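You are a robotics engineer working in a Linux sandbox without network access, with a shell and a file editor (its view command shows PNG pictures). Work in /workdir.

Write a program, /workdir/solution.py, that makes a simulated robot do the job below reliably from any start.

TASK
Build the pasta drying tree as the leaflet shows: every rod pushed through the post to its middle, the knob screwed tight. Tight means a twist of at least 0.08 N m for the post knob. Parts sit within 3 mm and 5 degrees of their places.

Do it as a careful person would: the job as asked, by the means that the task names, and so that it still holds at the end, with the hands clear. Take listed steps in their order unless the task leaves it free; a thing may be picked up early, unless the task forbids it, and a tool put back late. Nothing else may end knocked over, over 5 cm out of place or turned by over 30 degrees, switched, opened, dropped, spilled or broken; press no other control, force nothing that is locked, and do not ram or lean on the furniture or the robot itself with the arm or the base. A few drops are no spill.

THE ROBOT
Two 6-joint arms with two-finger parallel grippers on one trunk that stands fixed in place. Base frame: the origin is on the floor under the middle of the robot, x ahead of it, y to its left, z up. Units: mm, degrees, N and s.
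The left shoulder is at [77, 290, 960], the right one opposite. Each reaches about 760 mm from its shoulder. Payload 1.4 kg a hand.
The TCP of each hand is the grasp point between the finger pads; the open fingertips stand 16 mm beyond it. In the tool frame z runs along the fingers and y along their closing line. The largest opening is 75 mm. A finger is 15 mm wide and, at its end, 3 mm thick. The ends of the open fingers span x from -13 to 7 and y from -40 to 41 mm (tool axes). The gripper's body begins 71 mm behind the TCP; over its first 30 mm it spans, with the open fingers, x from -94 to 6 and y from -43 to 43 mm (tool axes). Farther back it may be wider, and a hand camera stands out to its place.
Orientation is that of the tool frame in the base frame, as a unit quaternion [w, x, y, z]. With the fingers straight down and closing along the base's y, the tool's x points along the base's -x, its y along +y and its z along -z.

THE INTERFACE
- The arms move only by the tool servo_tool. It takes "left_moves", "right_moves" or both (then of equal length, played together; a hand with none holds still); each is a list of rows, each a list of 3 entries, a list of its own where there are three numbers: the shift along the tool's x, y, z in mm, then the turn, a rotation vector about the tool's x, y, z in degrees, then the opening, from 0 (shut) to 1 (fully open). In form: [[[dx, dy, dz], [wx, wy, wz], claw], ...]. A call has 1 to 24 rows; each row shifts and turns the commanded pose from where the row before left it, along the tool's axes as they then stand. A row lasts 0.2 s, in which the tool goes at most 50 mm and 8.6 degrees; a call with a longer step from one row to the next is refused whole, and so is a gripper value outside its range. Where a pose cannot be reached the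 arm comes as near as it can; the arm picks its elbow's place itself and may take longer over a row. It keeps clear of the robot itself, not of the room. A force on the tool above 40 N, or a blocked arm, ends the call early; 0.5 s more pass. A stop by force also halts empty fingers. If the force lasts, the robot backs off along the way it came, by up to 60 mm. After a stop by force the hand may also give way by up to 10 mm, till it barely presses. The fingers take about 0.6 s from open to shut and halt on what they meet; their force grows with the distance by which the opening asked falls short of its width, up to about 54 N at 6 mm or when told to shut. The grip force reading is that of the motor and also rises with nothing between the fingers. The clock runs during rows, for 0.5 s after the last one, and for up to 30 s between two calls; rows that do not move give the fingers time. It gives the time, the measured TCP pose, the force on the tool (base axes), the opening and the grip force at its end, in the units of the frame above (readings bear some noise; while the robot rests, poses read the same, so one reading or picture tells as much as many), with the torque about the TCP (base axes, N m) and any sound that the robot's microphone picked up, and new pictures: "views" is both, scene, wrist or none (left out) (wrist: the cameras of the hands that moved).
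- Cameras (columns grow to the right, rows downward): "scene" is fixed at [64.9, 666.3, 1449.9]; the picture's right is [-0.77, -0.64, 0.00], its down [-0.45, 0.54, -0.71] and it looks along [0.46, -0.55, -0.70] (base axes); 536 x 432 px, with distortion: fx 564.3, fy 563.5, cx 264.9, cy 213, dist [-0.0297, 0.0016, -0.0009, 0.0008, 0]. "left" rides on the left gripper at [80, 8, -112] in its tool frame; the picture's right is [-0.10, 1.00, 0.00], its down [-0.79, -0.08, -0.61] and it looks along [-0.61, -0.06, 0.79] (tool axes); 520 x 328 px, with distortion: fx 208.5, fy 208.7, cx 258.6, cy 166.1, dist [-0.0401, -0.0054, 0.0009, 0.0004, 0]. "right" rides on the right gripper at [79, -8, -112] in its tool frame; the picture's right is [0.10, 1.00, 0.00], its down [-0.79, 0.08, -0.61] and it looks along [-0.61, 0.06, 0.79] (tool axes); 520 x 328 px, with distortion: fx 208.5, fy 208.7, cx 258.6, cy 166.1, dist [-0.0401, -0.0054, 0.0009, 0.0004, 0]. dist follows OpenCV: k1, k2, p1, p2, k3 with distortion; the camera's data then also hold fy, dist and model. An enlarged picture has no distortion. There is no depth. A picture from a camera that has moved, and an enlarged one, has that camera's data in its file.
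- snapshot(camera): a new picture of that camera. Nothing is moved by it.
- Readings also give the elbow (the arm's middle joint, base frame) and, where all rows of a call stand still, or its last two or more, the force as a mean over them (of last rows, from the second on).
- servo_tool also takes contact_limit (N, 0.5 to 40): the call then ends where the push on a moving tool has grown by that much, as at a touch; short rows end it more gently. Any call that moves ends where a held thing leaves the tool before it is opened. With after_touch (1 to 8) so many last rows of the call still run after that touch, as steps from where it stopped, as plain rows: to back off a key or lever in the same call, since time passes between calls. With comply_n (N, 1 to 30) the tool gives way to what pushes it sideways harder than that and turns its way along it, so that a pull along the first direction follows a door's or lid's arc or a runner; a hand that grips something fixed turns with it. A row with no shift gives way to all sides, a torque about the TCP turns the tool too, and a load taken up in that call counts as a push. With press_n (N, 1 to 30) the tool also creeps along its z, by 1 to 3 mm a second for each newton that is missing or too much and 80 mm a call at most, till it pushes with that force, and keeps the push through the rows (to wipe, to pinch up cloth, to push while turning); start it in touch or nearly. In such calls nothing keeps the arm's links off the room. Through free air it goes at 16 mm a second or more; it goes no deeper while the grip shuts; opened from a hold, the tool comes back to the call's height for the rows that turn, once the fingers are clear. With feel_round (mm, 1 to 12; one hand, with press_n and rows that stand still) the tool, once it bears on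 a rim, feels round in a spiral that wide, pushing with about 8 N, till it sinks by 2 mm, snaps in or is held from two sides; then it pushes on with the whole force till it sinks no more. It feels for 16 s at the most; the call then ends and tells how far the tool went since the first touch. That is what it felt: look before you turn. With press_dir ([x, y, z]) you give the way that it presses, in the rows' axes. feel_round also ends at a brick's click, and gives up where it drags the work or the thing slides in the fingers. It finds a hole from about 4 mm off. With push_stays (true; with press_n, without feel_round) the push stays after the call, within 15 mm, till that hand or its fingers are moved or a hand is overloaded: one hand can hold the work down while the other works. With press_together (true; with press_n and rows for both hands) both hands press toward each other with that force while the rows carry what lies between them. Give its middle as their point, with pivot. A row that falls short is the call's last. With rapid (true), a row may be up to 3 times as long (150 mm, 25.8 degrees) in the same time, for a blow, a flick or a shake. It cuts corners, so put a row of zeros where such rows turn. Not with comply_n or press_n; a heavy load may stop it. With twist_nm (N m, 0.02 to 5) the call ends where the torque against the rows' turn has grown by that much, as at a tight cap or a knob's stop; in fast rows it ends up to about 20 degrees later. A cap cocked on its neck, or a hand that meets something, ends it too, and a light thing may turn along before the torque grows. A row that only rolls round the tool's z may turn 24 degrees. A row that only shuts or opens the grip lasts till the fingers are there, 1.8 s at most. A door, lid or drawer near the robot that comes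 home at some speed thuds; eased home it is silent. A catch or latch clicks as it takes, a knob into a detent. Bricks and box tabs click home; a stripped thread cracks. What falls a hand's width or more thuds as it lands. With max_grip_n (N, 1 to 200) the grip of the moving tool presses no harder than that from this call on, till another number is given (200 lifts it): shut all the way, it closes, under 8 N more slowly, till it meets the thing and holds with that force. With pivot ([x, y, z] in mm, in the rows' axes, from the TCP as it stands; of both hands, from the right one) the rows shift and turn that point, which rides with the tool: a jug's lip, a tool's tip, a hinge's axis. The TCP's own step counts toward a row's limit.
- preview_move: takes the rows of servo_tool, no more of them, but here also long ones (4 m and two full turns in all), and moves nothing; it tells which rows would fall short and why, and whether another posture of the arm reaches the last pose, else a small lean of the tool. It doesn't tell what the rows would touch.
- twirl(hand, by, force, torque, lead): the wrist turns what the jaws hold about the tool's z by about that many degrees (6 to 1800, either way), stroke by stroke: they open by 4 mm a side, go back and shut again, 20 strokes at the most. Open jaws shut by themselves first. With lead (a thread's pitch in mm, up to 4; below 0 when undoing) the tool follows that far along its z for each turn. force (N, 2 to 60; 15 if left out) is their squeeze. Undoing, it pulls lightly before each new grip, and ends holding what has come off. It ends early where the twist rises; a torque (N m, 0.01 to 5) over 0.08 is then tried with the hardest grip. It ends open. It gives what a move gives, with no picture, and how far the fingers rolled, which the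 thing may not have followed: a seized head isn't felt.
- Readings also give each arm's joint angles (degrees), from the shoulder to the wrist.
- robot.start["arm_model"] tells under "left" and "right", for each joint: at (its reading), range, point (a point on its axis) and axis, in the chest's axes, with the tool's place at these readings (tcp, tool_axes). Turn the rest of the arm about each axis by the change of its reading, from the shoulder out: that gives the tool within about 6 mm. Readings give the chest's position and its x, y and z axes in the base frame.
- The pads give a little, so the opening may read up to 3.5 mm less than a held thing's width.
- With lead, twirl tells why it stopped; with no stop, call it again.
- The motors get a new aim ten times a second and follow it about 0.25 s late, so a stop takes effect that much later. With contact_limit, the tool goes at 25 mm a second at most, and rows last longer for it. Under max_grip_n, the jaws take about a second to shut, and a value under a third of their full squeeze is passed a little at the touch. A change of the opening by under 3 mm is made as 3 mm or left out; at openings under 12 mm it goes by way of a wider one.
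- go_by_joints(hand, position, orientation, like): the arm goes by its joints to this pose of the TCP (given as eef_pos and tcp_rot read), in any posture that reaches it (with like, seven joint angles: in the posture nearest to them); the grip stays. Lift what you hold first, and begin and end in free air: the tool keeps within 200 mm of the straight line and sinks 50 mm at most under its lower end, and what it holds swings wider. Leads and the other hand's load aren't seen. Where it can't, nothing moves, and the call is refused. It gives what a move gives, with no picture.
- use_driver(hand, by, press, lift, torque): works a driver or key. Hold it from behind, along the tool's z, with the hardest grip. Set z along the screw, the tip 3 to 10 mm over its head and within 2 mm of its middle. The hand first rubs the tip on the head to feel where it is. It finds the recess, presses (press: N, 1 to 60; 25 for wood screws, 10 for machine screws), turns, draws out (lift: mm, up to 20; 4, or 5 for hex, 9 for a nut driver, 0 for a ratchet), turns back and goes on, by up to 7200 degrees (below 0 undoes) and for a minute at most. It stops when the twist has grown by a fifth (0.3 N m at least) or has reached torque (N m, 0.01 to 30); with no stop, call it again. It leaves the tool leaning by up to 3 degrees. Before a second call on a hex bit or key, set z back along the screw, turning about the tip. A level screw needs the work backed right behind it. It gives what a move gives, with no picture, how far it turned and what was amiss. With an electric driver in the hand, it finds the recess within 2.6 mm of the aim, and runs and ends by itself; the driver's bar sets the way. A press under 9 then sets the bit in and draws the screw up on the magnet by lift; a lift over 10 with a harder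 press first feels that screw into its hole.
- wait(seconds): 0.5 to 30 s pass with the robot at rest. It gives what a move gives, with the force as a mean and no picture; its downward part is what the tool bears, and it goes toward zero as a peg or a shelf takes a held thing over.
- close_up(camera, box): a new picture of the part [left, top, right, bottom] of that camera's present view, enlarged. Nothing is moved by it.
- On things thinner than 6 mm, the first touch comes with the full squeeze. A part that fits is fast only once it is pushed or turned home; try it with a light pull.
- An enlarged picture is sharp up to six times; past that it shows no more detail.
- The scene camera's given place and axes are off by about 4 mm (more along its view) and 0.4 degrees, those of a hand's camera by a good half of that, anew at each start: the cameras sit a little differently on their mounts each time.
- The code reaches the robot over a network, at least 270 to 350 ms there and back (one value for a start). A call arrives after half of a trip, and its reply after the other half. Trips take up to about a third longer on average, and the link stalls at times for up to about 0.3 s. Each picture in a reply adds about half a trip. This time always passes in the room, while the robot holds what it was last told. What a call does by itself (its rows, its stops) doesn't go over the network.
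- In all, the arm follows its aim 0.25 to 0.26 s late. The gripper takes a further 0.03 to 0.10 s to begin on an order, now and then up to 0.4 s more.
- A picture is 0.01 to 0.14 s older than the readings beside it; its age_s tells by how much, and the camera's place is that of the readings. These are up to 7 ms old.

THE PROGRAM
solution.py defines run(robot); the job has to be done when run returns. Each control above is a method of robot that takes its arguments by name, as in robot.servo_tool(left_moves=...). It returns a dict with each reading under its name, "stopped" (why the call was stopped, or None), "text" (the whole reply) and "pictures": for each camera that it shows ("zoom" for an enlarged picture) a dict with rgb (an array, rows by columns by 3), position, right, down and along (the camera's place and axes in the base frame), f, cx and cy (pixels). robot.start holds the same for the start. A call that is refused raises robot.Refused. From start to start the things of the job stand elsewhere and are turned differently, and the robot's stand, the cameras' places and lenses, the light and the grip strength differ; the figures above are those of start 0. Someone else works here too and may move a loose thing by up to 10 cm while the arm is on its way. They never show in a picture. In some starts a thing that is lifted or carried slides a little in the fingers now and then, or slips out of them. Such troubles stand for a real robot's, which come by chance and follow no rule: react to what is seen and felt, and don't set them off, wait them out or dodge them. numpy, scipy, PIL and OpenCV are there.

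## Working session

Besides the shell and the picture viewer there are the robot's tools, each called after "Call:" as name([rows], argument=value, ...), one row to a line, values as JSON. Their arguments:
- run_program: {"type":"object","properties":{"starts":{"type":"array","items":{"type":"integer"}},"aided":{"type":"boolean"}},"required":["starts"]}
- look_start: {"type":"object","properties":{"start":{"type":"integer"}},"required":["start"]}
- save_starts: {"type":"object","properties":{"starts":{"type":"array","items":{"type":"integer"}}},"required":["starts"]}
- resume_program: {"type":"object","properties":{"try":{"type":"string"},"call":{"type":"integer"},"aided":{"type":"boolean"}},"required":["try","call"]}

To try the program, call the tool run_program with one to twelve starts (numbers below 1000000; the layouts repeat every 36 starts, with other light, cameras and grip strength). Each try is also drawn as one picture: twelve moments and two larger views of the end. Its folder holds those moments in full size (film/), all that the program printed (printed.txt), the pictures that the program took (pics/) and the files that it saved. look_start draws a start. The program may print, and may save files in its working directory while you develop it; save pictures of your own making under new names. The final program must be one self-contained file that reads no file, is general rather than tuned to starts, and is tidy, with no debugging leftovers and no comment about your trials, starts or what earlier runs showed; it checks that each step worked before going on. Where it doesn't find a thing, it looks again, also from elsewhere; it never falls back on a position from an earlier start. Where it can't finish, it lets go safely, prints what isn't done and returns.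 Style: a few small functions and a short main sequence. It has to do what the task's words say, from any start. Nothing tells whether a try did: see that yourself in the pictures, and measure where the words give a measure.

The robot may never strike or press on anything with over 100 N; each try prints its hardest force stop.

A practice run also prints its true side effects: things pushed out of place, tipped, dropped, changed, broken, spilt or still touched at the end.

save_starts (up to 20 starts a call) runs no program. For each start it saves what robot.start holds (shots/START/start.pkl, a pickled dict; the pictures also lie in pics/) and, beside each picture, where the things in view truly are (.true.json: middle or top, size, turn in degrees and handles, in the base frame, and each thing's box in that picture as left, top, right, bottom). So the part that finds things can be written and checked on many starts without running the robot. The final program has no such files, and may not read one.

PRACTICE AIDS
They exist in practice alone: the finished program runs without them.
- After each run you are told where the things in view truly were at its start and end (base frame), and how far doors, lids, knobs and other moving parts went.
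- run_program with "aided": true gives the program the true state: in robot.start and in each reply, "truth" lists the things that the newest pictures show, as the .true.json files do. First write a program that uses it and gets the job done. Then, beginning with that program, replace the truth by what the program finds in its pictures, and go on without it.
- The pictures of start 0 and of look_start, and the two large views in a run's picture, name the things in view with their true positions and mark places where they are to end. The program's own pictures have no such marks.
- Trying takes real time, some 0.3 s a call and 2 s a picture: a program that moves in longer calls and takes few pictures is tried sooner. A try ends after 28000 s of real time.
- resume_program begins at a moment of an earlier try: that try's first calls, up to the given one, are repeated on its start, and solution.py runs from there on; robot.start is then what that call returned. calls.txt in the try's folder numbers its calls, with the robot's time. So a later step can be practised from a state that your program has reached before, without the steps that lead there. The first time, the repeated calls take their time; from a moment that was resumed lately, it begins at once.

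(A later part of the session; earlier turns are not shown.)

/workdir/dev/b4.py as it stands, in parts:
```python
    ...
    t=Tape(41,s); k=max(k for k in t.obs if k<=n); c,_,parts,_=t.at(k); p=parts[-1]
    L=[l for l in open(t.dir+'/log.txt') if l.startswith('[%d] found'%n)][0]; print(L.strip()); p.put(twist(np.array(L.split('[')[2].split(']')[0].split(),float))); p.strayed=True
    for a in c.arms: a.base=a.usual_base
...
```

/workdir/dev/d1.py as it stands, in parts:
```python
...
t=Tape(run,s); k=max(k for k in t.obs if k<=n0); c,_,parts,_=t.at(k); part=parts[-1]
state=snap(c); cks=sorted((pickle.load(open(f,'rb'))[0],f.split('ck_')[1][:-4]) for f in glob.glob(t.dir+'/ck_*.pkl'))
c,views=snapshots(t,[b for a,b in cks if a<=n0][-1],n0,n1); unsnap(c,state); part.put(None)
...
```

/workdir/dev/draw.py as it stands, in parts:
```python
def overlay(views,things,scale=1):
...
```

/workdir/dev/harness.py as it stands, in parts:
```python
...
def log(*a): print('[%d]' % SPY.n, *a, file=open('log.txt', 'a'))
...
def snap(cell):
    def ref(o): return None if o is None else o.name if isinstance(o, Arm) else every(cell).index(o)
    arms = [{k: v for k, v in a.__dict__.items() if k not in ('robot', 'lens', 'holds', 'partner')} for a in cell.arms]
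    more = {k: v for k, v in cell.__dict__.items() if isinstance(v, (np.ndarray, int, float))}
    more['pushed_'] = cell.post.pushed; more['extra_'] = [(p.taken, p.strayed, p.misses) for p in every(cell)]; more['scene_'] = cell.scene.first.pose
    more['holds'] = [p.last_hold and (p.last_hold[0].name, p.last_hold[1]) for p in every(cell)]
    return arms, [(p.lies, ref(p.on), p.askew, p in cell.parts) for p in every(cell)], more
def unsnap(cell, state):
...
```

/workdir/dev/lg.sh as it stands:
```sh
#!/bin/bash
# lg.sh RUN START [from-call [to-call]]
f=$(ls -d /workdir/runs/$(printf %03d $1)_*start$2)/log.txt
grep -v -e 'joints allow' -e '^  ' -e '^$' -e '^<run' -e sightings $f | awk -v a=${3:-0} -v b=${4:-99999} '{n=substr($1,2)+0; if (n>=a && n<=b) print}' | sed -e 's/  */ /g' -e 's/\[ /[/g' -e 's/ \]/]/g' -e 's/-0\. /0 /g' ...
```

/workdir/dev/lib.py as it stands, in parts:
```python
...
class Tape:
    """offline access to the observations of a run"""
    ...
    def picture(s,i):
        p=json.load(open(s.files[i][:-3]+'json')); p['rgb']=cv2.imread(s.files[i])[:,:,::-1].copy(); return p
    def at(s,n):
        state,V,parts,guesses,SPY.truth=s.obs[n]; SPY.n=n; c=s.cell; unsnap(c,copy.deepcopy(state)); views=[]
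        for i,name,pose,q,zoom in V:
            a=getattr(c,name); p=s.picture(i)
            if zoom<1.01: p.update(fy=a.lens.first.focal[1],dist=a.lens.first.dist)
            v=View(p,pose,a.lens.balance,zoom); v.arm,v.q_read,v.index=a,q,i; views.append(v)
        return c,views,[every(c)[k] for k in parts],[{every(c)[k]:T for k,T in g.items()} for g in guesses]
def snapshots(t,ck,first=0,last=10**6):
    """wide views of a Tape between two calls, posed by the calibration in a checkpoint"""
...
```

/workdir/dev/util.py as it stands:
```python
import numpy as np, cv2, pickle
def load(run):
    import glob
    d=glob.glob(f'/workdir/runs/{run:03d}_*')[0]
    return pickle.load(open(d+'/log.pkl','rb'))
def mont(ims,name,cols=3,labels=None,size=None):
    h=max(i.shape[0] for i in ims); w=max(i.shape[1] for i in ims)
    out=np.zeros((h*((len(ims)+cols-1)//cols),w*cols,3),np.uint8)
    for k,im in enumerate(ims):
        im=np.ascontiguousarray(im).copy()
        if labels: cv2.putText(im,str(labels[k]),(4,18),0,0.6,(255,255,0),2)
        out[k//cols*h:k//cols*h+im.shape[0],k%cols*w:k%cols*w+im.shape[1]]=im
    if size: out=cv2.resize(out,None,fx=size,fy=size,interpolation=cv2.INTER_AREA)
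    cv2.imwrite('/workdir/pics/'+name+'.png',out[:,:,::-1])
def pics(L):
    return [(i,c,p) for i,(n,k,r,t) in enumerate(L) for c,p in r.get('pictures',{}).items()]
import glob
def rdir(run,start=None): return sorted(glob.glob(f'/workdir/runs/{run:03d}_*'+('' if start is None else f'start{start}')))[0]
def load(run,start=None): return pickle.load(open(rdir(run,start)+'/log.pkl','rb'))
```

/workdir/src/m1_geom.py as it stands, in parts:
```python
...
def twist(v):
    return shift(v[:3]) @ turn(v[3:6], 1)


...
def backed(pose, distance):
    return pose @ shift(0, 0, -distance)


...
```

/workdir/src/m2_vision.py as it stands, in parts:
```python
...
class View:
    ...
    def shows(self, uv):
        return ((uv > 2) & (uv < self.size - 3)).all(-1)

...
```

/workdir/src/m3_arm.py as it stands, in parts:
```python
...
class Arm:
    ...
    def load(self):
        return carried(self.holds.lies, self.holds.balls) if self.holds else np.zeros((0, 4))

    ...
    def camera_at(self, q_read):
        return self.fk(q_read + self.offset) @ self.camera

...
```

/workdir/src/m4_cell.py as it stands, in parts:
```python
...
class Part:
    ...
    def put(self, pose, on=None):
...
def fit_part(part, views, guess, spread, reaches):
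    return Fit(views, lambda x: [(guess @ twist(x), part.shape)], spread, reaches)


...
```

```bash
cd /workdir; bash dev/lg.sh 42 73 137 311 | cut -c1-170 | head -50; python3 - <<'E'
exec(open('/workdir/dev/lib.py').read())
t=Tape(42,73); last=None
for k in sorted(t.calls):
    T=[x for x in (t.calls[k][2].get('truth') or []) if x['name']=='post knob']
    if T and T[0]['centre']!=last: last=T[0]['centre']; print(k,last)
E
```

```text
[137] TROUBLE the left arm was stopped: the held thing left the tool mount_cross_foot:1782 slot_in:1719 travel:969 sweep:778 play:711 halt:721
[138] fingers left 19.0 19.1
[141] candidates cross foot 2 [(41, 338, 119), (41, 342, 138), (37, 335, 115), (36, 354, 118)]
[141] look closely cross foot [338.8 119.1 777.8 4 1.1 -1.7] 0.41
[159] candidates cross foot 3 [(43, 350, 121), (34, 332, 122), (34, 351, 131), (29, 334, 132)]
[165] candidates cross foot 3 [(67, 340, 116), (55, 338, 114), (49, 334, 121)]
[165] look closely cross foot [340.2 116.2 759.7 -30.9 0.2 -1.7] 0.68
[179] candidates cross foot 3 [(37, 334, 134), (35, 343, 127), (33, 335, 125), (28, 334, 130)]
[183] candidates cross foot 1 [(54, 335, 122), (47, 329, 122), (46, 337, 127), (43, 363, 113)]
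[190] candidates cross foot 1 [(7, 359, 135), (1, 360, 142)]
[190] candidates cross foot 3 [(64, 340, 116), (59, 336, 130), (56, 335, 129), (55, 342, 120)]
[190] look closely cross foot [345.7 105.3 747.4 4.3 2.1 -3.9] 0.54
[206] candidates cross foot 3 [(36, 333, 123), (33, 334, 136), (33, 335, 136), (32, 334, 131)]
[212] candidates cross foot 1 [(19, 334, 112), (14, 335, 111), (7, 369, 121)]
[219] candidates cross foot 1 [(40, 364, 217), (27, 363, 204), (23, 359, 208), (16, 413, 133)]
[219] look closely cross foot [364.5 217.6 754.6 -22 0.9 -5] 0.41
[238] candidates cross foot 3 [(44, 344, 112), (39, 333, 117), (38, 331, 120), (38, 335, 119)]
[248] candidates cross foot 1 [(24, 360, 190), (23, 365, 155), (23, 371, 174), (20, 372, 177)]
[248] look closely cross foot [360.9 190.4 754.7 -25 0.6 -2.8] 0.25
[267] candidates cross foot 3 [(36, 347, 115), (34, 350, 114), (32, 349, 114), (29, 341, 114)]
[267] candidates cross foot 3 [(67, 340, 116), (59, 342, 114), (54, 342, 120)]
[274] candidates cross foot 1 [(42, 324, 137), (41, 337, 163), (41, 357, 154), (40, 338, 165)]
[274] look closely cross foot [337.5 163.2 751 -2 -0.7 -3.4] 0.42
[291] candidates cross foot 3 [(41, 335, 120), (36, 334, 123), (36, 334, 123), (36, 334, 123)]
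[297] candidates cross foot 1 [(53, 344, 114), (46, 351, 127), (41, 358, 121), (37, 317, 116)]
[304] candidates cross foot 1 [(26, 356, 122), (17, 359, 114), (15, 338, 116), (14, 343, 118)]
[304] candidates cross foot 3 [(65, 340, 116), (58, 336, 130), (57, 346, 112), (56, 335, 129)]
[311] candidates cross foot 1 [(31, 371, 168), (27, 347, 145), (26, 364, 147), (26, 347, 153)]
[311] TROUBLE the cross foot was not found recover:2291 find:1204
1 [304.0, -117.0, 771.0]
89 [305.0, -117.0, 771.0]
90 [304.0, -116.0, 819.0]
92 [304.0, -116.0, 820.0]
93 [215.0, 141.0, 817.0]
96 [214.0, 143.0, 771.0]
135 [46.0, 154.0, 445.0]
136 [-548.0, 1248.0, 17.0]
137 [-792.0, 1677.0, 17.0]
138 [-1417.0, 1787.0, 17.0]
139 [-1410.0, 1650.0, 16.0]
140 [-1368.0, 1676.0, 16.0]
141 [-1361.0, 1744.0, 16.0]
142 [-1459.0, 1771.0, 16.0]
```

View /workdir/runs/042_start73/film.png

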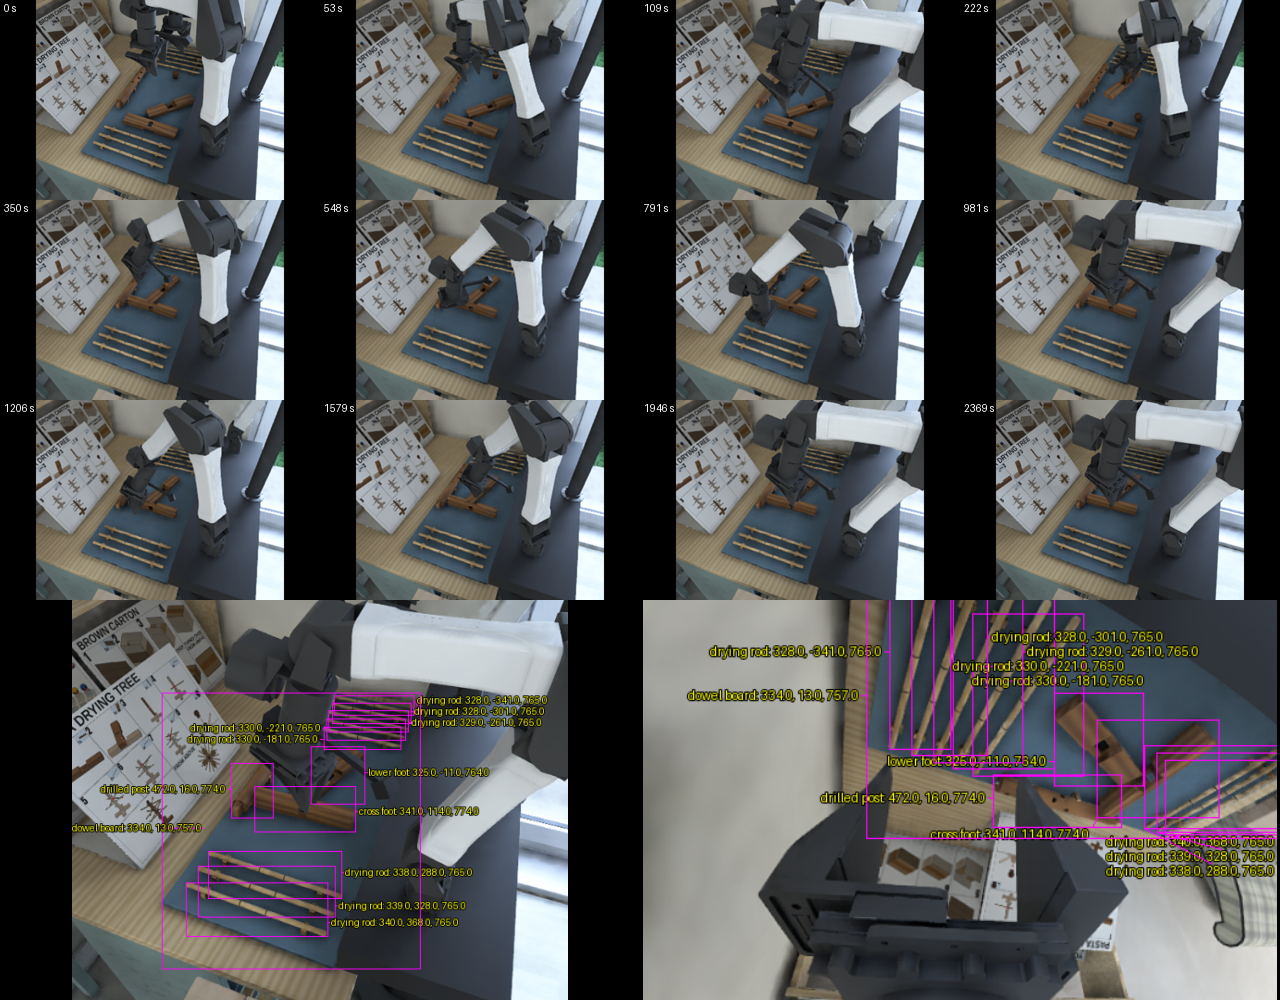

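```bash
cd /workdir; python3 - <<'E'
exec(open('/workdir/dev/lib.py').read())
t=Tape(42,73)
print([x for x in t.calls[160][2].get('truth',[]) if 'foot' in x['name']] or [x for k in range(140,170) for x in (t.calls[k][2].get('truth') or []) if x['name']=='cross foot'][-1])
c,views=snapshots(t,3,138,210); print([v.index for v in views])
ims=[t.picture(v.index)['rgb'] for v in views[2:8]]
cv2.imwrite('/tmp/a.png',np.vstack([np.hstack(ims[:3]),np.hstack(ims[3:6])])[:,:,::-1])
E
sed -n 122,215p src/m1_geom.py
```

```text
[{'name': 'lower foot', 'centre': [329.0, 2.0, 764.0], 'size': [220.0, 44.0, 24.0], 'yaw': 72.0, 'tilt': 0, 'foot_top_z': [752.0, 776.0]}, {'name': 'cross foot', 'centre': [335.0, 127.0, 774.0], 'size': [220.0, 44.0, 24.0], 'yaw': -2.0, 'tilt': 90, 'foot_top_z': [752.0, 796.0]}]
[29, 30, 31, 32, 33, 37, 38, 39, 40, 41, 45, 46, 47]

# An outline is a table with a row for each edge point: place, tangent (anticlockwise
# round the thing as the eye sees it), the kind of edge, and whether the eye can see it.
WOOD, PALE, DARK, BLUE, CREASE, GREY = range(6)


def edges(points, tangents, kind, seen=True):
    n = len(points)
    return np.column_stack([points, np.broadcast_to(tangents, (n, 3)),
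                            np.broadcast_to(kind, n), np.broadcast_to(seen, n)])


def moved(T, outline):
    return np.column_stack([apply(T, outline[:, :3]), outline[:, 3:6] @ T[:3, :3].T, outline[:, 6:]])


def seen_at(T, shape):
    """The outline of a shape that has the pose T in the eye's frame."""
    return moved(T, shape(inv(T)[:3, 3]))


def line(a, b, n):
    return np.linspace(a, b, n + 2)[1:-1]


def circle(n):
    t = np.arange(n) * 2 * np.pi / n
    return np.column_stack([np.cos(t), np.sin(t), 0 * t])


def ridge(points, n1, n2, eye, kind, radius=0):
    """The edge, rounded to a radius, between two faces with the normals n1 and n2."""
    a, b = ((unit(eye - points) * n).sum(1, keepdims=True) for n in (n1, n2))
    front, back = np.maximum(a, b)[:, 0], np.minimum(a, b)[:, 0]
    bulge = unit(np.where(a * b > 0, n1 + n2, n1 * np.abs(b) + n2 * np.abs(a)))
    return edges(points + radius * (bulge - n1 - n2), np.cross(n1, n2) * np.sign(a - b),
                 np.where(back > 0, CREASE, kind), (front > .1) & ((back < 0) | (back > .15)))


def flanks(r, z0, z1, n, eye, kind):
    """The two sides of a cylinder along z."""
    spread = np.degrees(np.arccos(min(1, r / norm(eye[:2]))))
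    feet = [(s, r * turn(Z, heading(eye) + s * spread)[:3, 0]) for s in (1, -1)]
    return np.vstack([edges(line(p + z0 * Z, p + z1 * Z, n), s * Z, kind) for s, p in feet])


def block(low, high, counts, eye, kind):
    corner, out = np.array([low, high], float), []
    for (k, i, j), a, b in itertools.product(((0, 1, 2), (1, 2, 0), (2, 0, 1)), (0, 1), (0, 1)):
        ends = corner.copy()
        ends[:, i], ends[:, j] = corner[a, i], corner[b, j]
        out.append(ridge(line(*ends, counts[k]), np.eye(3)[i] * (2 * a - 1),
                         np.eye(3)[j] * (2 * b - 1), eye, kind, ROUNDING))
    return np.vstack(out)


def only(outline, keep):
    outline[:, 7] *= keep
    return outline


def behind_block(points, eye, low, high):
    """Whether a block lies between each point and the eye."""
    ray = eye - points
    a, b = ((np.array(corner) - points) / np.where(np.abs(ray) < 1e-6, 1e-6, ray) for corner in (low, high))
    return np.maximum(np.minimum(a, b).max(1), 0) < np.maximum(a, b).min(1)


def behind_balls(points, eye, balls):
    """Whether one of the balls lies between each point and the eye."""
    ray, reach = unit(points - eye), norm(points - eye, axis=1)
    along = np.clip(ray @ (balls[:, :3] - eye).T, 0, reach[:, None] - 6)
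    square = ((balls[:, :3] - eye) ** 2).sum(1) - 2 * along * (ray @ (balls[:, :3] - eye).T) + along ** 2
    return (square < balls[:, 3] ** 2).any(1)


def turned_shape(profiles, eye, n, kind):
    """The outline of convex bodies turned about z."""
    to_eye = inv(frame(eye, X + .3 * Y + .1 * Z, -eye))

    def flat(points):
        local = apply(to_eye, points)
        return np.float32(local[:, :2] / local[:, 2:] * 1e3)

    bodies = [np.vstack([r * circle(48) + z * Z for r, z in profile]) for profile in profiles]
    hulls = [b[cv2.convexHull(flat(b), clockwise=True, returnPoints=False)[:, 0]] for b in bodies]
    out = []
    for hull in hulls:
        side = np.roll(hull, -1, 0) - hull
        run = np.r_[0, np.cumsum(norm(np.roll(flat(hull), -1, 0) - flat(hull), axis=1))]
        k, part = np.divmod(np.interp(np.arange(n) / n * run[-1], run, np.arange(len(run))), 1)
        points = hull[k.astype(int)] + part[:, None] * side[k.astype(int)]
        others = [flat(h) for h in hulls if h is not hull]
        free = [all(cv2.pointPolygonTest(h, tuple(p.tolist()), False) < 0 for h in others) for p in flat(points)]
```

View /tmp/a.png

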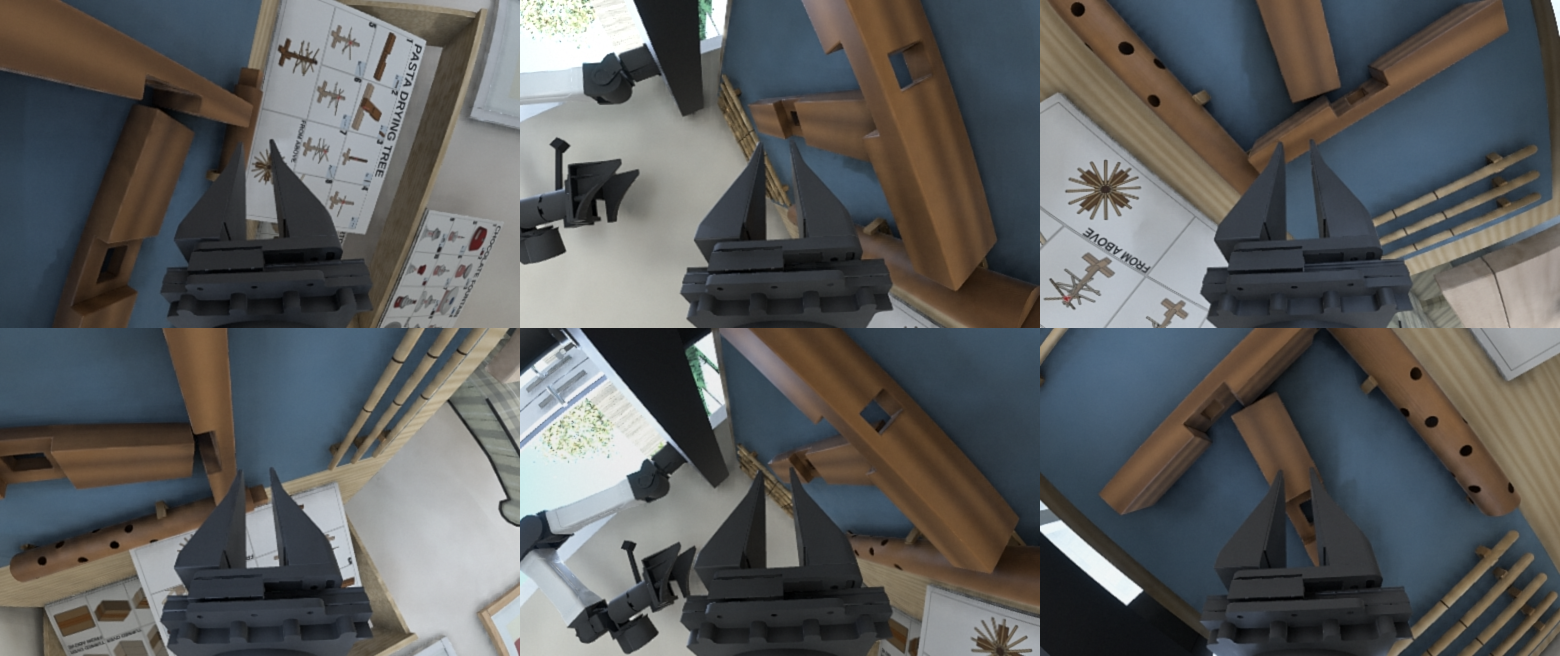

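```bash
cd /workdir; bash dev/lg.sh 42 75 1176 2100 | grep -v "  obs\|fingers\|^\[[0-9]*\] *drill\|post true\|^\[[0-9]*\] knob true" | cut -c1-150 | awk 'NR%1==0' | grep -E "STEP|TROUBLE|dragged|reach_top|trim|knob 1|rod at" | cut -c1-110 | awk '/knob 1/{n++; if(n%3)next} {print}' | tail -90
```

```text
[1219] reach_top left 0 -60 14.1
[1255] knob 1 6.47 error [-1 0 -0.9] tree turned -0.9
[1282] knob 1 5.94 error [0.5 -0.4 -0.8] tree turned 0.3
[1309] knob 1 5.47 error [-0.2 -0.4 -0.2] tree turned 0.2
[1336] knob 1 5.02 error [-0.2 0.4 -0.6] tree turned 0.0
[1363] knob 1 4.49 error [0 0.5 -2.3] tree turned -0.0
[1386] knob 1 4.34 error [-0.5 0.3 -0.9] tree turned 0.1
[1413] knob 1 3.85 error [-0.4 -0.7 -2.1] tree turned 0.1
[1436] knob 1 3.7 error [-0.1 1.6 0.6] tree turned 0.1
[1463] knob 1 3.23 error [0.1 -1.1 -0.1] tree turned 0.1
[1488] knob 1 2.76 error [2 0.8 3.6] tree turned 0.1
[1513] knob 1 2.43 error [-0.6 -0.4 -1.1] tree turned -0.1
[1540] knob 1 1.85 error [-0.7 -0.2 -1.5] tree turned 0.3
[1551] === STEP 15 centre the rods again
[1565] rod at 130 stray -0.4 +- 0.11 true -0.9
[1565] rod at 170 stray 0.7 +- 0.12 true 1.0
[1565] rod at 210 stray 1.3 +- 0.10 true 2.0
[1565] rod at 250 stray 1.6 +- 0.11 true 2.2
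[1565] rod at 270 stray 1.0 +- 0.10 true 1.4
[1565] rod at 150 stray 0.5 +- 0.12 true 0.5
[1565] rod at 190 stray -0.4 +- 0.12 true -0.0
[1565] rod at 230 stray 0.9 +- 0.13 true 1.1
[1565] === STEP 16 tighten the knob
[1565] reach_top left 5 -75 6.3
[1592] knob 1 1.69 error [-0.1 -0.4 0.3] tree turned 0.1
[1635] knob 1 1.3 error [-1.6 -0.5 -1.6] tree turned -0.1
[1678] knob 1 0.94 error [-1.2 -0.8 1] tree turned 0.0
[1707] dragged 0
[1721] knob 1 0.5 error [0.9 3.2 0.4] tree turned 0.4
[1753] knob 1 0.57 error [0.4 2.7 -4.3] tree turned 0.3
[1785] knob 1 0.64 error [0.8 3.1 -3.3] tree turned 0.2
[1817] knob 1 0.61 error [2.2 3.9 -2.4] tree turned 0.3
[1849] knob 1 0.68 error [-0.7 2.5 -4.3] tree turned 0.5
[1881] knob 1 0.62 error [-0.1 3.3 -3.3] tree turned 0.3
[1913] knob 1 0.64 error [0 2.2 -1.9] tree turned 0.4
[1945] knob 1 0.59 error [0.7 4.2 -2.7] tree turned -0.3
[1977] knob 1 0.6 error [1.4 2.2 -2.4] tree turned 0.1
[2002] TROUBLE the knob does not get tight tighten_knob:2234
[2006] reach_top left 10 -75 6.1
[2025] knob 1 0.57 error [-0.3 1.9 4.5] tree turned -0.2
[2039] dragged 0
[2043] dragged 5
[2045] === STEP 17 check the rods
[2057] rod at 130 stray -0.5 +- 0.36 true -1.1
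[2057] rod at 170 stray 0.8 +- 0.09 true 0.8
[2057] rod at 210 stray 1.4 +- 0.14 true 1.7
[2057] rod at 250 stray 1.5 +- 0.11 true 1.4
[2057] rod at 270 stray 7.3 +- 0.33 true 2.7
[2057] rod at 150 stray 0.5 +- 0.16 true 0.1
[2057] rod at 190 stray -0.3 +- 0.11 true -0.0
[2057] rod at 230 stray 1.2 +- 0.13 true 1.0
[2069] rod at 130 stray -0.7 +- 0.43 true -1.1
[2069] rod at 170 stray 0.8 +- 0.15 true 0.8
[2069] rod at 210 stray 1.4 +- 0.24 true 1.7
[2069] rod at 250 stray 1.6 +- 0.13 true 1.4
[2069] rod at 270 stray 1.9 +- 0.25 true 2.7
[2069] rod at 150 stray 0.6 +- 0.11 true 0.1
[2069] rod at 190 stray -0.2 +- 0.10 true -0.0
[2069] rod at 230 stray 1.2 +- 0.08 true 1.0
[2083] rod at 130 stray -0.5 +- 0.11 true -1.1
[2083] rod at 170 stray 1.0 +- 0.19 true 0.8
[2083] rod at 210 stray 1.5 +- 0.10 true 1.7
[2083] rod at 250 stray 1.6 +- 0.22 true 1.4
[2083] rod at 270 stray 1.7 +- 0.13 true 2.7
[2083] rod at 150 stray 0.7 +- 0.25 true 0.2
[2083] rod at 190 stray -0.4 +- 0.16 true -0.0
[2083] rod at 230 stray 1.2 +- 0.22 true 1.0
```

```bash
cd /workdir; python3 - <<'E'
import glob,re,numpy as np
R=[];fin=[];trims=[]
for f in sorted(glob.glob('runs/03[89]*/log.txt')+glob.glob('runs/04*/log.txt')):
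    L=open(f).read()
    rows=[(int(a),int(z),float(s),float(d),float(t)) for a,z,s,d,t in re.findall(r'\[(\d+)\]\s+rod at (\d+) stray (\S+) \+- (\S+) true (\S+)',L)]
    R+=rows
    if 'DONE' in L and rows:
        last=[r for r in rows if r[0]==rows[-1][0]]; fin.append((f[5:16],max(abs(r[2]) for r in last),max(abs(r[4]) for r in last),L.count('] trim'),L.split('STEP 17')[-1].count('] trim')))
R=np.array(R); e=R[:,4]-R[:,2]; ok=np.abs(e)<2
print(len(R),'outliers',(~ok).sum(),'std',e[ok].std().round(2),'slope',np.polyfit(R[ok,2],R[ok,4],1).round(2))
for z in range(130,271,20): m=ok&(R[:,1]==z); print(z,e[m].mean().round(2),e[m].std().round(2),end=' | ')
print(); print(fin)
E
```

```text
1248 outliers 7 std 0.42 slope [1.   0.04]
130 0.01 0.42 | 150 0.08 0.43 | 170 -0.0 0.38 | 190 0.14 0.39 | 210 -0.01 0.38 | 230 0.02 0.46 | 250 0.04 0.43 | 270 0.05 0.45 | 
[('038_start0/', 1.4, 2.2, 5, 5), ('038_start12', 2.2, 2.2, 4, 4), ('038_start13', 1.7, 2.2, 1, 1), ('038_start14', 1.7, 1.3, 2, 2), ('038_start2/', 2.4, 3.0, 1, 1), ('038_start5/', 1.9, 1.9, 7, 7), ('038_start6/', 1.0, 1.4, 3, 3), ('038_start8/', 1.1, 1.4, 1, 1), ('038_start9/', 1.1, 1.1, 0, 0), ('039_start1/', 1.3, 1.4, 2, 0), ('039_start10', 1.5, 2.2, 2, 0), ('039_start11', 0.9, 1.4, 0, 0), ('039_start15', 1.7, 2.2, 0, 0), ('039_start16', 2.0, 2.0, 2, 0), ('039_start17', 1.1, 1.4, 1, 0), ('039_start19', 1.6, 1.3, 0, 0), ('039_start4/', 1.6, 2.0, 1, 0), ('039_start5/', 1.8, 2.2, 3, 0), ('039_start7/', 0.9, 1.0, 0, 0), ('039_start9/', 1.4, 1.3, 3, 0), ('041_start36', 1.5, 1.3, 0, 0), ('041_start49', 1.7, 2.0, 2, 0), ('041_start50', 1.8, 2.0, 1, 1), ('042_start74', 1.0, 1.3, 0, 0), ('042_start75', 1.7, 2.7, 0, 0), ('042_start78', 1.6, 1.4, 1, 0), ('042_start81', 1.3, 1.4, 0, 0), ('042_start88', 1.7, 1.2, 4, 0), ('042_start90',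 1.2, 1.4, 0, 0)]
```

```bash
cd /workdir; bash dev/lg.sh 42 80 186 330 | grep -v "^\[[0-9]*\] *\(drill\|post\|pair\) .*true" | cut -c1-175 | head -70
```

```text
[186] TROUBLE the right arm was stopped: the held thing left the tool stand_post:1787 slot_in:1717 fetch:1633 pick:2463 pick:1505 glide:753 play:711 halt:721
[187] fingers right 19.0 19.0
[189] candidates post 2 [(27, 634, 137), (26, 635, 156), (24, 634, 156), (24, 634, 149)]
[189] look closely post [634.7 137.7 766.2 0 -128.8 125.6] 0.27
[210] candidates post 3 [(77, 630, 123), (48, 630, 162), (44, 630, 100)]
[210] found post [630.5 123.2 772.8 75.4 -58.9 59.2] False true [625 -18 774] y-180 t90 err [6 1 -4]
[210] fetch post right 6.3 [5.1 5.3 71.1 121.9 51.8 -80.7]
[221] obs right [-0.8 -2.3 5.4 0 0 0] post [0 -0.4 0 0 0 -0.5] 103/111 [70]
[223] obs right [0 0 0 0 0 0] post [0.2 -0.1 0 0 0 -0.2] 96/103 [66]
[225] fingers right 0 35.0
[227] obs right [0 0 0 0 0 0] post [-0.9 0 8.1 0 0.4 -0.1] 49/82 [7, 18, 23, 24]
[238] obs right [0.8 0.6 -1.7 -0.5 0.5 0] left [-1.6 0.5 1.1 0.2 0.4 0.1] pair [-0.4 0.4 0 0 0 -0.1] post [-7.3 0.6 -7.7 0.1 20.1 0.7] 39/42 70/81 258/306 91/123 [135, 141, 12
[238] joint [30.2 -29.6 -29.3 14.6 15.1 0] [2 0.6 -3.1]
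[239] by readings [1.1 1.7 -3.7 -0.2 0 -0.2]
[240] by readings [0.8 0.5 -1.6 -0.2 0.2 -0.2]
[241] by readings [0.6 0.1 -2.1 0 -0.1 -0.1]
[244] obs right [-1.1 -2 0.1 0.3 0 -0.3] left [0 0 0 0 0 0] pair [0.1 0.1 0 0 0 0] post [0.4 0.4 -0.3 1.4 -0.2 0.1] 1/1 71/80 195/246 103/128 [171, 156, 130, 131]
[244] joint [-1.2 -1.6 -2.9 0.1 -0.5 1.6] [-1.4 -1.3 -1]
[245] by readings [-0.6 0.2 -2.5 -0.1 -0.1 0.1]
[248] obs right [0 -0.2 0.1 0 0 0] left [0 0 0 0 0 0] pair [-0.4 0.1 0 0 0 0] post [0.2 0.2 -0.1 1.1 0 0] 1/1 73/79 191/245 106/128 [175, 176, 133, 129]
[248] joint [-1.1 -0.3 -2.3 -0.1 -0.2 1.3] [-1.1 -0.7 -0.6]
[249] by readings [0.6 -0.4 -1.6 -0.1 0.1 0]
[252] obs right [-0.2 -0.2 0.4 0 0 0] left [0 0 0 0 0 0] pair [0.2 0 0 0 0 0.1] post [0.3 0.2 0.1 0.8 0 0] 2/2 71/78 192/248 105/129 [173, 171, 125, 125]
[252] joint [0.3 -0.1 -1.4 0 0.1 0.8] [-2.9 -1.6 1.2]
[256] obs right [-0.1 0.4 -0.2 0 0 0] left [0 0 0 0 0 0] pair [0.6 0.2 0 0 0 -0.1] post [-0.4 0.2 -0.1 0.6 0.4 0] 4/5 70/79 196/248 86/110 [172, 172, 134, 137]
[256] joint [-1 0.6 1 0.1 -0.6 1.3] [-3 -1.6 1.8]
[261] obs right [0.2 0.7 0.8 0 0 0] left [0 0 0 0 0 0] pair [-3.2 -2.2 0 0 0 -0.6] post [-0.3 0.1 0.4 0.2 0.3 0] 0/0 72/78 193/244 78/99 [169, 167, 133, 134]
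[261] joint [-0.4 0.2 10.3 0.2 1.7 0.2] [-2.1 -0.3 0]
[265] obs right [-0.1 -0.4 -0.3 0 0 0] left [0 0 0 0 0 0] pair [1.2 1.1 0 0 0 0.1] post [-0.1 -0.1 -0.5 0 0.3 0] 0/0 66/74 191/242 79/95 [168, 138, 136, 134]
[265] joint [-0.3 -0.2 12.2 0 -0.7 -0.3] [1.8 -0.7 -2]
[269] obs right [-0.2 -0.2 -0.3 0 0 0] left [0 0 0 0 0 0] pair [1.6 1.4 0 0 0 0.1] post [0.1 0 0 0 -0.1 0] 0/0 66/75 188/243 76/94 [151, 128, 126, 120]
[269] joint [-0.4 -0.1 11.3 -0.5 -0.7 -0.4] [0.7 -1.7 1.2]
[274] obs right [0.1 0.5 0.7 0 0 0] left [0 0 0 0 0 0] pair [-0.4 1.2 0 0 0 0.3] post [-0.3 0 0.5 0 0.2 0] 0/0 69/75 187/242 80/96 [160, 160, 126, 126]
[274] joint [-0.1 -0.7 13.3 -0.1 0.2 0.7] [-3.1 0.3 4.4]
[278] obs right [0 -0.2 -0.5 0 0 0] left [0 0 0 0 0 0] pair [0.2 1.9 0 0 0 0.1] post [0.4 0 -0.5 0.1 0 0] 0/0 71/79 185/246 74/99 [156, 143, 120, 119]
[278] joint [-0.6 0.1 10.5 -1 -0.6 -0.6] [-0.5 -1.9 2.9]
[283] obs right [-0.2 -0.6 0 0 0 0] left [0 0 0 0 0 0] pair [-1.4 0.5 0 0 0 0.3] post [-0.3 0 0.2 0.1 0.1 0] 0/0 70/76 190/243 70/93 [162, 128, 136, 129]
[283] joint [0.3 -0.1 13.3 -0.2 0.5 0.3] [-4.1 -4.5 8.8]
[287] obs right [0.1 0.4 -0.1 0 0 0] left [0 0 0 0 0 0] pair [0.1 2.5 0 0 0 0.1] post [0.5 0 -0.1 0 -0.1 0] 0/0 73/80 200/251 74/97 [168, 167, 137, 133]
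[287] joint [-0.9 -0.1 10.1 -1 -0.8 -0.5] [-0.2 -3.4 4.5]
[287] TROUBLE the post does not go in stand_post:1787 slot_in:1725 seat:1700
[290] swing back post 21 -99
[290] fetch post None -99 None
[294] obs right [0 0 0 0 0 0] post [-0.7 0.1 0.5 0.2 -0.5 0] 74/82 [48, 48, 49, 48]
[296] fingers right 50 49.9
[298] obs right [0.2 0 0 0 0 0] post [-0.1 0.8 0 0 0 -0.3] 111/118 [75]
[298] fetch post right 6.6 [6 4.7 70.3 122.1 42.1 -90.4]
[305] obs right [-0.4 -0.2 0.9 -0.1 0 -0.1] post [-0.8 -0.1 0 0 0 0] 119/124 [81]
[307] obs right [-0.2 0 -0.1 0 0 0] post [0.6 -2.8 0 0 0 -0.2] 98/108 [65]
[309] fingers right 0 35.0
[311] obs right [0 0 0 0 0 0] post [-0.7 0.4 1.3 -0.3 -0.2 -0.3] 69/96 [41, 45, 45, 46]
[322] obs right [0.3 -1.2 -2.6 0.1 0.2 -0.2] left [0.3 -2.3 -0.8 0 0 -0.2] pair [-1 5.8 0 0 0 -2.5] post [-0.2 0 -0.4 0 0.7 -0.1] 0/39 70/76 31/238 94/119 [52, 51, 12, 14, 53,
[322] TROUBLE the pair of feet is not where it was stand_post:1787 slot_in:1723 see:1669 observe:2405 observe:1343
[325] candidates pair of feet 2 [(17, 596, 317), (16, 624, 379), (16, 616, 336), (15, 615, 335)]
```

```bash
cd /workdir; python3 - <<'E'
import glob,re,numpy as np
for f in sorted(glob.glob('runs/03[89]*/log.txt')+glob.glob('runs/04*/log.txt')):
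    L=open(f).read()
    out=[]
    for st in ('STEP 3','STEP 4'):
        if st not in L: continue
        S=L.split(st+' ')[1].split('=== checkpoint')[0]
        d=[float(x.split()[2]) for x in re.findall(r'joint \[([^\]]*)\]',S)]
        out.append(' '.join('%d'%round(x) for x in d if x>-.5))
    print(f[5:8],f[14:16],' | '.join(out))
E
```

```text
038 0/ 19 24 | 2 12 19 22
038 10 23 | 1 9 18 22
038 11 14 17 24 | 8 17 21
038 12 0 18 24 | 1 10 20 22
038 13 21 24 | 0 10 19 21 21
038 14 17 24 | 2 10 19 22
038 15 
038 2/ 13 16 24 | 1 9 19 22
038 5/ 18 24 | 7 15 22
038 6/ 1 21 24 | 1 10 18 22
038 8/ 18 24 | 1 1 10 19 22
038 9/ 18 24 | 1 12 19 22
039 1/ 20 24 | 1 7 17 22
039 10 20 24 | 6 15 22
039 11 21 22 24 | 0 1 10 20 21
039 15 1 20 24 | 1 12 20 22
039 16 19 23 | 1 8 18 22
039 17 14 23 23 | 7 17 21
039 19 18 24 | 7 17 21
039 3/ 13 21 24 | 1 9 17 21
039 4/ 12 12 12 12 14 21 24 | 2 12 22
039 5/ 20 23 | 0 1 11 21
039 7/ 20 24 | 0 9 19 20 20 22
039 9/ 13 13 18 24 | 2 12 21
041 36 16 22 23 | 1 12 20 22
041 38 
041 39 15 24 | 
041 42 18 24 | 1 8 17 22
041 44 20 24 | 1 10 17 22
041 48 13 21 24 | 
041 49 14 22 24 | 1 9 18 21
041 50 16 24 | 6 15 20 20 20 20 22
041 51 
041 54 19 24 | 1 11 20 21
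042 73 
042 74 18 24 | 1 8 19 21
042 75 14 16 24 | 0 1 12 14 18 22
042 78 0 18 24 | 2 8 16 22
042 80 13 22 23 | 1 10 12 11 13 10 13 10
042 81 18 24 | 0 8 17 22
042 84 18 24 | 2 12 22
042 85 
042 88 18 23 23 | 7 18 22
042 90 0 14 23 | 0 1 11 17 22
```

```bash
cd /workdir; grep -E "LET FALL|LET SWING|TROUBLE|found|swing back" runs/042_start81/log.txt | cut -c1-150 | sed -n 4,10p;  bash dev/lg.sh 42 84 888 975 | cut -c1-150 | grep -v "^\[[0-9]*\] *drill\|by readings" | head -40
```

```text
[120] LET SWING lower foot 5.7 None
[246] LET SWING rod 1.6 None
[468] LET FALL rod at [ 520.7 -142.2  991.1]
[469] TROUBLE the right arm was stopped: the held thing left the tool fit_rod:2031 thread_rod:1925 travel:969 sweep:778 play:711 halt:721
[498] found rod [ 551.1 -159.2  754.1   31.7   85.2  -32. ] False true [ 588 -191  757] y-41 t22 err [-37.  32.   1.]
[545] TROUBLE the rod is not where it was fit_rod:2031 thread_rod:1931 line_up:1684 see:1669 observe:2405 observe:1343
[597] TROUBLE the rod does not go into its hole fit_rod:2031 thread_rod:1942
[888] candidates rod 3 [(68, 464, 84), (66, 538, 175), (61, 517, 148), (51, 536, 175)]
[888] found rod [505.8 134.6 752.5 -39.6 83.1 39.9] True true [535 174 757] y51 t135 err [-29 -39 -5]
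[888] choose [(3, 0), (-18, -6), (-3, 6), (2, 12), (2, 18), (-4, 24), (-5, 30), (-9, 36), (-12, 42), (-17, 48)]
[888] fetch rod left -5.5 [-7 0 80 127.3 0 127.3]
[892] obs left [-0.1 0.5 0.6 0 0 0] rod [0.2 -0.5 0.6 0.3 -0.3 -0.1] 77/82 [51]
[892] rod true [535 174 757] y51 t135 err [-29 -40 -4]
[894] obs left [0.1 -0.1 0 0 0 0] rod [-0.9 1.4 0.6 0.3 -0.3 0.2] 66/67 [44]
[894] rod true [535 174 757] y51 t135 err [-30 -39 -3]
[896] fingers left 0 8.7
[898] obs left [0 0 0 0 0 0] rod [0.4 -0.4 -0.6 0.2 0.7 -0.2] 65/72 [46]
[898] rod true [533 174 805] y51 t133 err [-31 -41 -1]
[902] obs left [0 0 0 0 0 0] rod [0.2 0 -0.3 0.1 0.3 0.1] 56/64 [36]
[902] rod true [432 261 810] y-1 t134 err [-52 1 -1]
[904] fingers left 28 27.7
[906] obs left [-0.5 0.2 -0.4 0 0 0] rod [-1.7 -1.1 0 0 0 -0.6] 75/77 [51]
[906] rod true [434 262 763] y-1 t135 err [-54 0 2]
[906] fetch rod left 23.0 [-7 0 80 127.3 0 127.3]
[910] obs left [0 -0.1 -0.6 0 0 0] rod [0 0.1 0 0 0 0.3] 37/71 [17]
[910] rod true [434 262 763] y-1 t135 err [-54 0 2]
[912] obs left [-0.1 0.1 -0.4 0 0 0] rod [-1.5 -0.8 0 0 0 -0.1] 76/121 [38]
[912] rod true [434 262 763] y-1 t135 err [-55 -1 2]
[917] fingers left 0 8.7
[919] obs left [0 0 0 0 0 0] rod [-18.8 0.3 0 -0.1 0.1 0.1] 27/49 [2, 2, 2, 5, 2, 2, 2, 11]
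[919] rod true [434 261 814] y0 t135 err [-36 -2 2]
[930] obs left [-1.9 0.8 -0.7 -0.1 0.1 -0.2] right [1.2 0.6 -1.8 0.1 0 0] post [-0.4 -0.9 0 0 0 -0.1] rod [0.6 -0.3 6.8 0.1 -2.2 0.3] 101/115 24/58 11
[930] post true [373 -4 916] y-78 t0 err [3 -3 0] | rod true [487 117 1053] y36 t174 err [-24 -22 -3]
[930] joint [-45.6 -3 29.1 1.8 4.5 0.3] [0 -0.6 0.3]
[937] obs left [-0.7 -0.1 0.8 -0.1 -0.1 0] right [0 0 0 0 0 0] post [0.1 0.1 0 0 0 -0.1] rod [-0.2 -0.2 0.3 0.1 0.1 0] 61/66 26/53 107/175 107/175 [15
[937] post true [373 -4 916] y-78 t0 err [3 -3 0] | rod true [534 104 1016] y34 t174 err [-24 -21 -2]
[937] joint [-0.3 1.6 -2.5 1.7 2.3 -0.1] [3.1 -0.9 0.4]
[941] obs left [-0.2 -0.3 0.1 0 0 0] right [0 0 0 0 0 0] post [0.1 0 0 0 0 -0.1] rod [-24.1 -0.2 -1 0.2 0 -0.1] 62/66 32/37 117/175 120/162 [155, 78, 
[941] post true [373 -4 916] y-78 t0 err [4 -2 0] | rod true [534 106 1014] y34 t174 err [-3 -9 0]
[941] joint [-1.3 0.8 -27.8 1.8 2 0.3] [2.2 -0.4 1.9]
[945] obs left [0.2 0.2 0 0 0 0] right [0 0 0 0 0 0] post [0 0 0 0 0 0.1] rod [-0.1 0 -0.1 0 0.1 0] 91/110 34/36 100/163 111/176 [166]
[945] post true [373 -4 916] y-78 t0 err [4 -3 0] | rod true [513 92 1014] y34 t174 err [-4 -8 -1]
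[945] joint [-0.8 -0.6 -2 1.9 2.1 0.1] [2.1 -0.7 1.4]
[949] obs left [-0.3 -0.1 0 0 0 0] right [0 0 0 0 0 0] post [0.1 -0.2 0 0 0 0] rod [0.1 0 0 0 -0.1 0] 92/109 34/36 107/163 99/176 [163]
[949] post true [373 -4 916] y-78 t0 err [4 -3 0] | rod true [514 93 1016] y35 t174 err [-4 -9 -1]
[949] joint [-0.5 0.2 -3.4 2 2.9 0.4] [2 -1.3 0.1]
[953] obs left [0 0.2 0.3 0 0 0] right [0 0 0 0 0 0] post [0.3 0.1 0 0 -0.1 0] rod [0.2 0 -0.3 0 -0.1 0] 73/100 30/30 102/168 113/176 [142, 142, 145, 
```

```bash
cd /workdir; cat > dev/b6.py <<'E'
exec(open('/workdir/dev/lib.py').read())
ims=[]
for s,n0,n1 in ((84,867,888),(81,469,498)):
    t=Tape(42,s); k=max(k for k in t.obs if k<=n0); c,_,parts,_=t.at(k); part=parts[-1]; state=snap(c)
    cks=sorted((pickle.load(open(f,'rb'))[0],f.split('ck_')[1][:-4]) for f in glob.glob(t.dir+'/ck_*.pkl'))
    c,views=snapshots(t,[b for a,b in cks if a<=n0][-1],n0,n1); unsnap(c,state); part.put(None); views=views[-3:]
    for a in c.arms: a.base=a.usual_base
    for v in views: v.pose=v.arm.camera_at(v.q_read)
    L=[l for l in open(t.dir+'/log.txt') if l.startswith('[%d] found'%n1)][0]; pose=twist(np.array(L.split('[')[2].split(']')[0].split(),float))
    fits=[fit_part(part,views,backed(pose,d),[3,3,8,2,2,1],(6,4,2)) for d in range(-80,81,8)]
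    print([(int((inv(pose)@f.poses[0])[2,3]),int(f.score),f.count,int(f.shows.sum())) for f in fits])
    ims.append(np.hstack(overlay(views,[(pose,part.shape)],1)))
cv2.imwrite('/tmp/a.png',np.vstack(ims)[:,:,::-1])
E
python3 dev/b6.py; sed -n '/^def rod_shape/,/^def knob/p' src/m1_geom.py;  sed -n '/^class Fit/,/^def /p' src/m2_vision.py
```

```text
[(81, 137, np.int64(238), 335), (67, 143, np.int64(245), 337), (54, 155, np.int64(257), 337), (51, 156, np.int64(258), 338), (49, 158, np.int64(260), 337), (47, 159, np.int64(261), 339), (33, 142, np.int64(245), 342), (26, 138, np.int64(240), 338), (20, 144, np.int64(243), 327), (8, 137, np.int64(235), 325), (0, 154, np.int64(249), 316), (-2, 151, np.int64(244), 309), (-12, 141, np.int64(231), 297), (-24, 135, np.int64(222), 289), (-35, 127, np.int64(209), 271), (-46, 127, np.int64(204), 254), (-46, 128, np.int64(204), 253), (-61, 118, np.int64(184), 217), (-64, 116, np.int64(180), 211), (-72, 110, np.int64(170), 198), (-72, 110, np.int64(170), 198)]
[(71, 100, np.int64(229), 428), (70, 103, np.int64(232), 428), (63, 104, np.int64(233), 427), (52, 163, np.int64(289), 420), (52, 163, np.int64(289), 420), (41, 117, np.int64(242), 415), (34, 117, np.int64(241), 412), (20, 105, np.int64(227), 405), (14, 102, np.int64(223), 403), (0, 122, np.int64(239), 390), (0, 122, np.int64(239), 390), (0, 122, np.int64(239), 390), (-17, 87, np.int64(201), 377), (-31, 92, np.int64(201), 361), (-32, 87, np.int64(193), 353), (-44, 66, np.int64(171), 348), (-48, 66, np.int64(165), 329), (-62, 85, np.int64(178), 309), (-62, 84, np.int64(177), 309), (-62, 84, np.int64(177), 308), (-82, 54, np.int64(140), 285)]
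def rod_shape(eye, along=70):
    """A rod along z, about its middle."""
    c, out = circle(max(6, along // 4)), [flanks(ROD_R, 2 - ROD_END, ROD_END - 2, along, eye, PALE)]
    for s in (1, -1):
        tip = ridge(3.2 * c + s * ROD_END * Z, unit(c + s * Z), s * Z, eye, PALE)
        out.append(only(tip, tip[:, 6] == PALE))
    for ring, s in itertools.product((ROD_RING, -ROD_RING), (1, -1)):
        points = ROD_R * c + (ring + s) * Z
        out.append(edges(points, np.cross(c, s * Z), DARK, (unit(eye - points) * c).sum(1) > .45))
    return np.vstack(out)
class Fit:
    """Parameters x that lay the things of a model on the edges in some views.

    model(x) lists (pose, shape) pairs, or (pose, shape, view, ...) for what only some views show.
    x is drawn to zero with the given spread; reaches say how far edges are sought in each round.
    """

    def __init__(self, views, model, spread, reaches, first=0):
        self.x = np.zeros(len(spread)) + first
        prior = np.diag(1 / np.square(np.maximum(spread, 1e-3)))
        for reach in reaches:
            r, weight, shows, widths, J, self.owner = self.linearise(views, model, reach)
            step = np.zeros(len(spread))
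            for scale in np.geomspace(widths / (1 if reach > 3 else 2), np.maximum(.6, widths / 8), 6):
                w = weight / (1 + ((r + J @ step) / scale) ** 2) ** 2
                self.information = J.T @ (J * w[:, None]) + prior
                step = -np.linalg.solve(self.information, J.T @ (w * r) + prior @ self.x)
            self.x = self.x + step
        self.good = (weight > .2) & (np.abs(r + J @ step) < 1.2)
        self.count, self.shows = self.good.sum(), shows | self.good
        self.share = self.count / max(1, self.shows.sum())
        self.score = self.count - .3 * self.shows.sum()
        self.poses = [thing[0] for thing in model(self.x)]

    def linearise(self, views, model, reach):
        nudged = [model(self.x + d) for d in 1e-3 * np.eye(len(self.x))]
        out = []
        for view, (k, (pose, shape, *only_in)) in itertools.product(views, enumerate(model(self.x))):
            if only_in and view not in only_in:
                continue
            poses = inv(view.pose) @ np.array([pose] + [things[k][0] for things in nudged])
            outline = seen_at(poses[0], shape)
            keep = (outline[:, 7] > 0) & (outline[:, 2] > 20) & view.shows(view.pixel(outline[:, :3]))
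            outline = outline[keep] if keep.any() else outline[:1]
            pixels = np.clip(reach * view.focal[0] / np.median(outline[:, 2]), 2, 50)
            edge, normal, weight, shows = find_edges(view, outline, pixels)
            steps, blur = poses @ inv(poses[0]), np.hypot(.95, .3 * view.zoom)
            uv = view.pixel(outline[:, :3] @ steps[:, :3, :3].transpose(0, 2, 1) + steps[:, None, :3, 3])
            r = ((uv - edge) * normal).sum(-1) * (weight > 0) / blur
            ones = np.ones(len(weight), int)
            out.append((r[0], weight, shows, ones * pixels / blur, (r[1:] - r[0]).T / 1e-3, ones * k))
        return [np.concatenate(column) for column in zip(*out)]

    def support(self, *things):
        """How many edge points of these things were found, and how many are in view."""
        mine = np.isin(self.owner, things)
        return self.good[mine].sum(), self.shows[mine].sum()


CELL = 4
MAP_X, MAP_Y = np.arange(60, 800, CELL), np.arange(-640, 640, CELL)
MAP = grid(MAP_X, MAP_Y, [0])


def plan_view(view, z):
```

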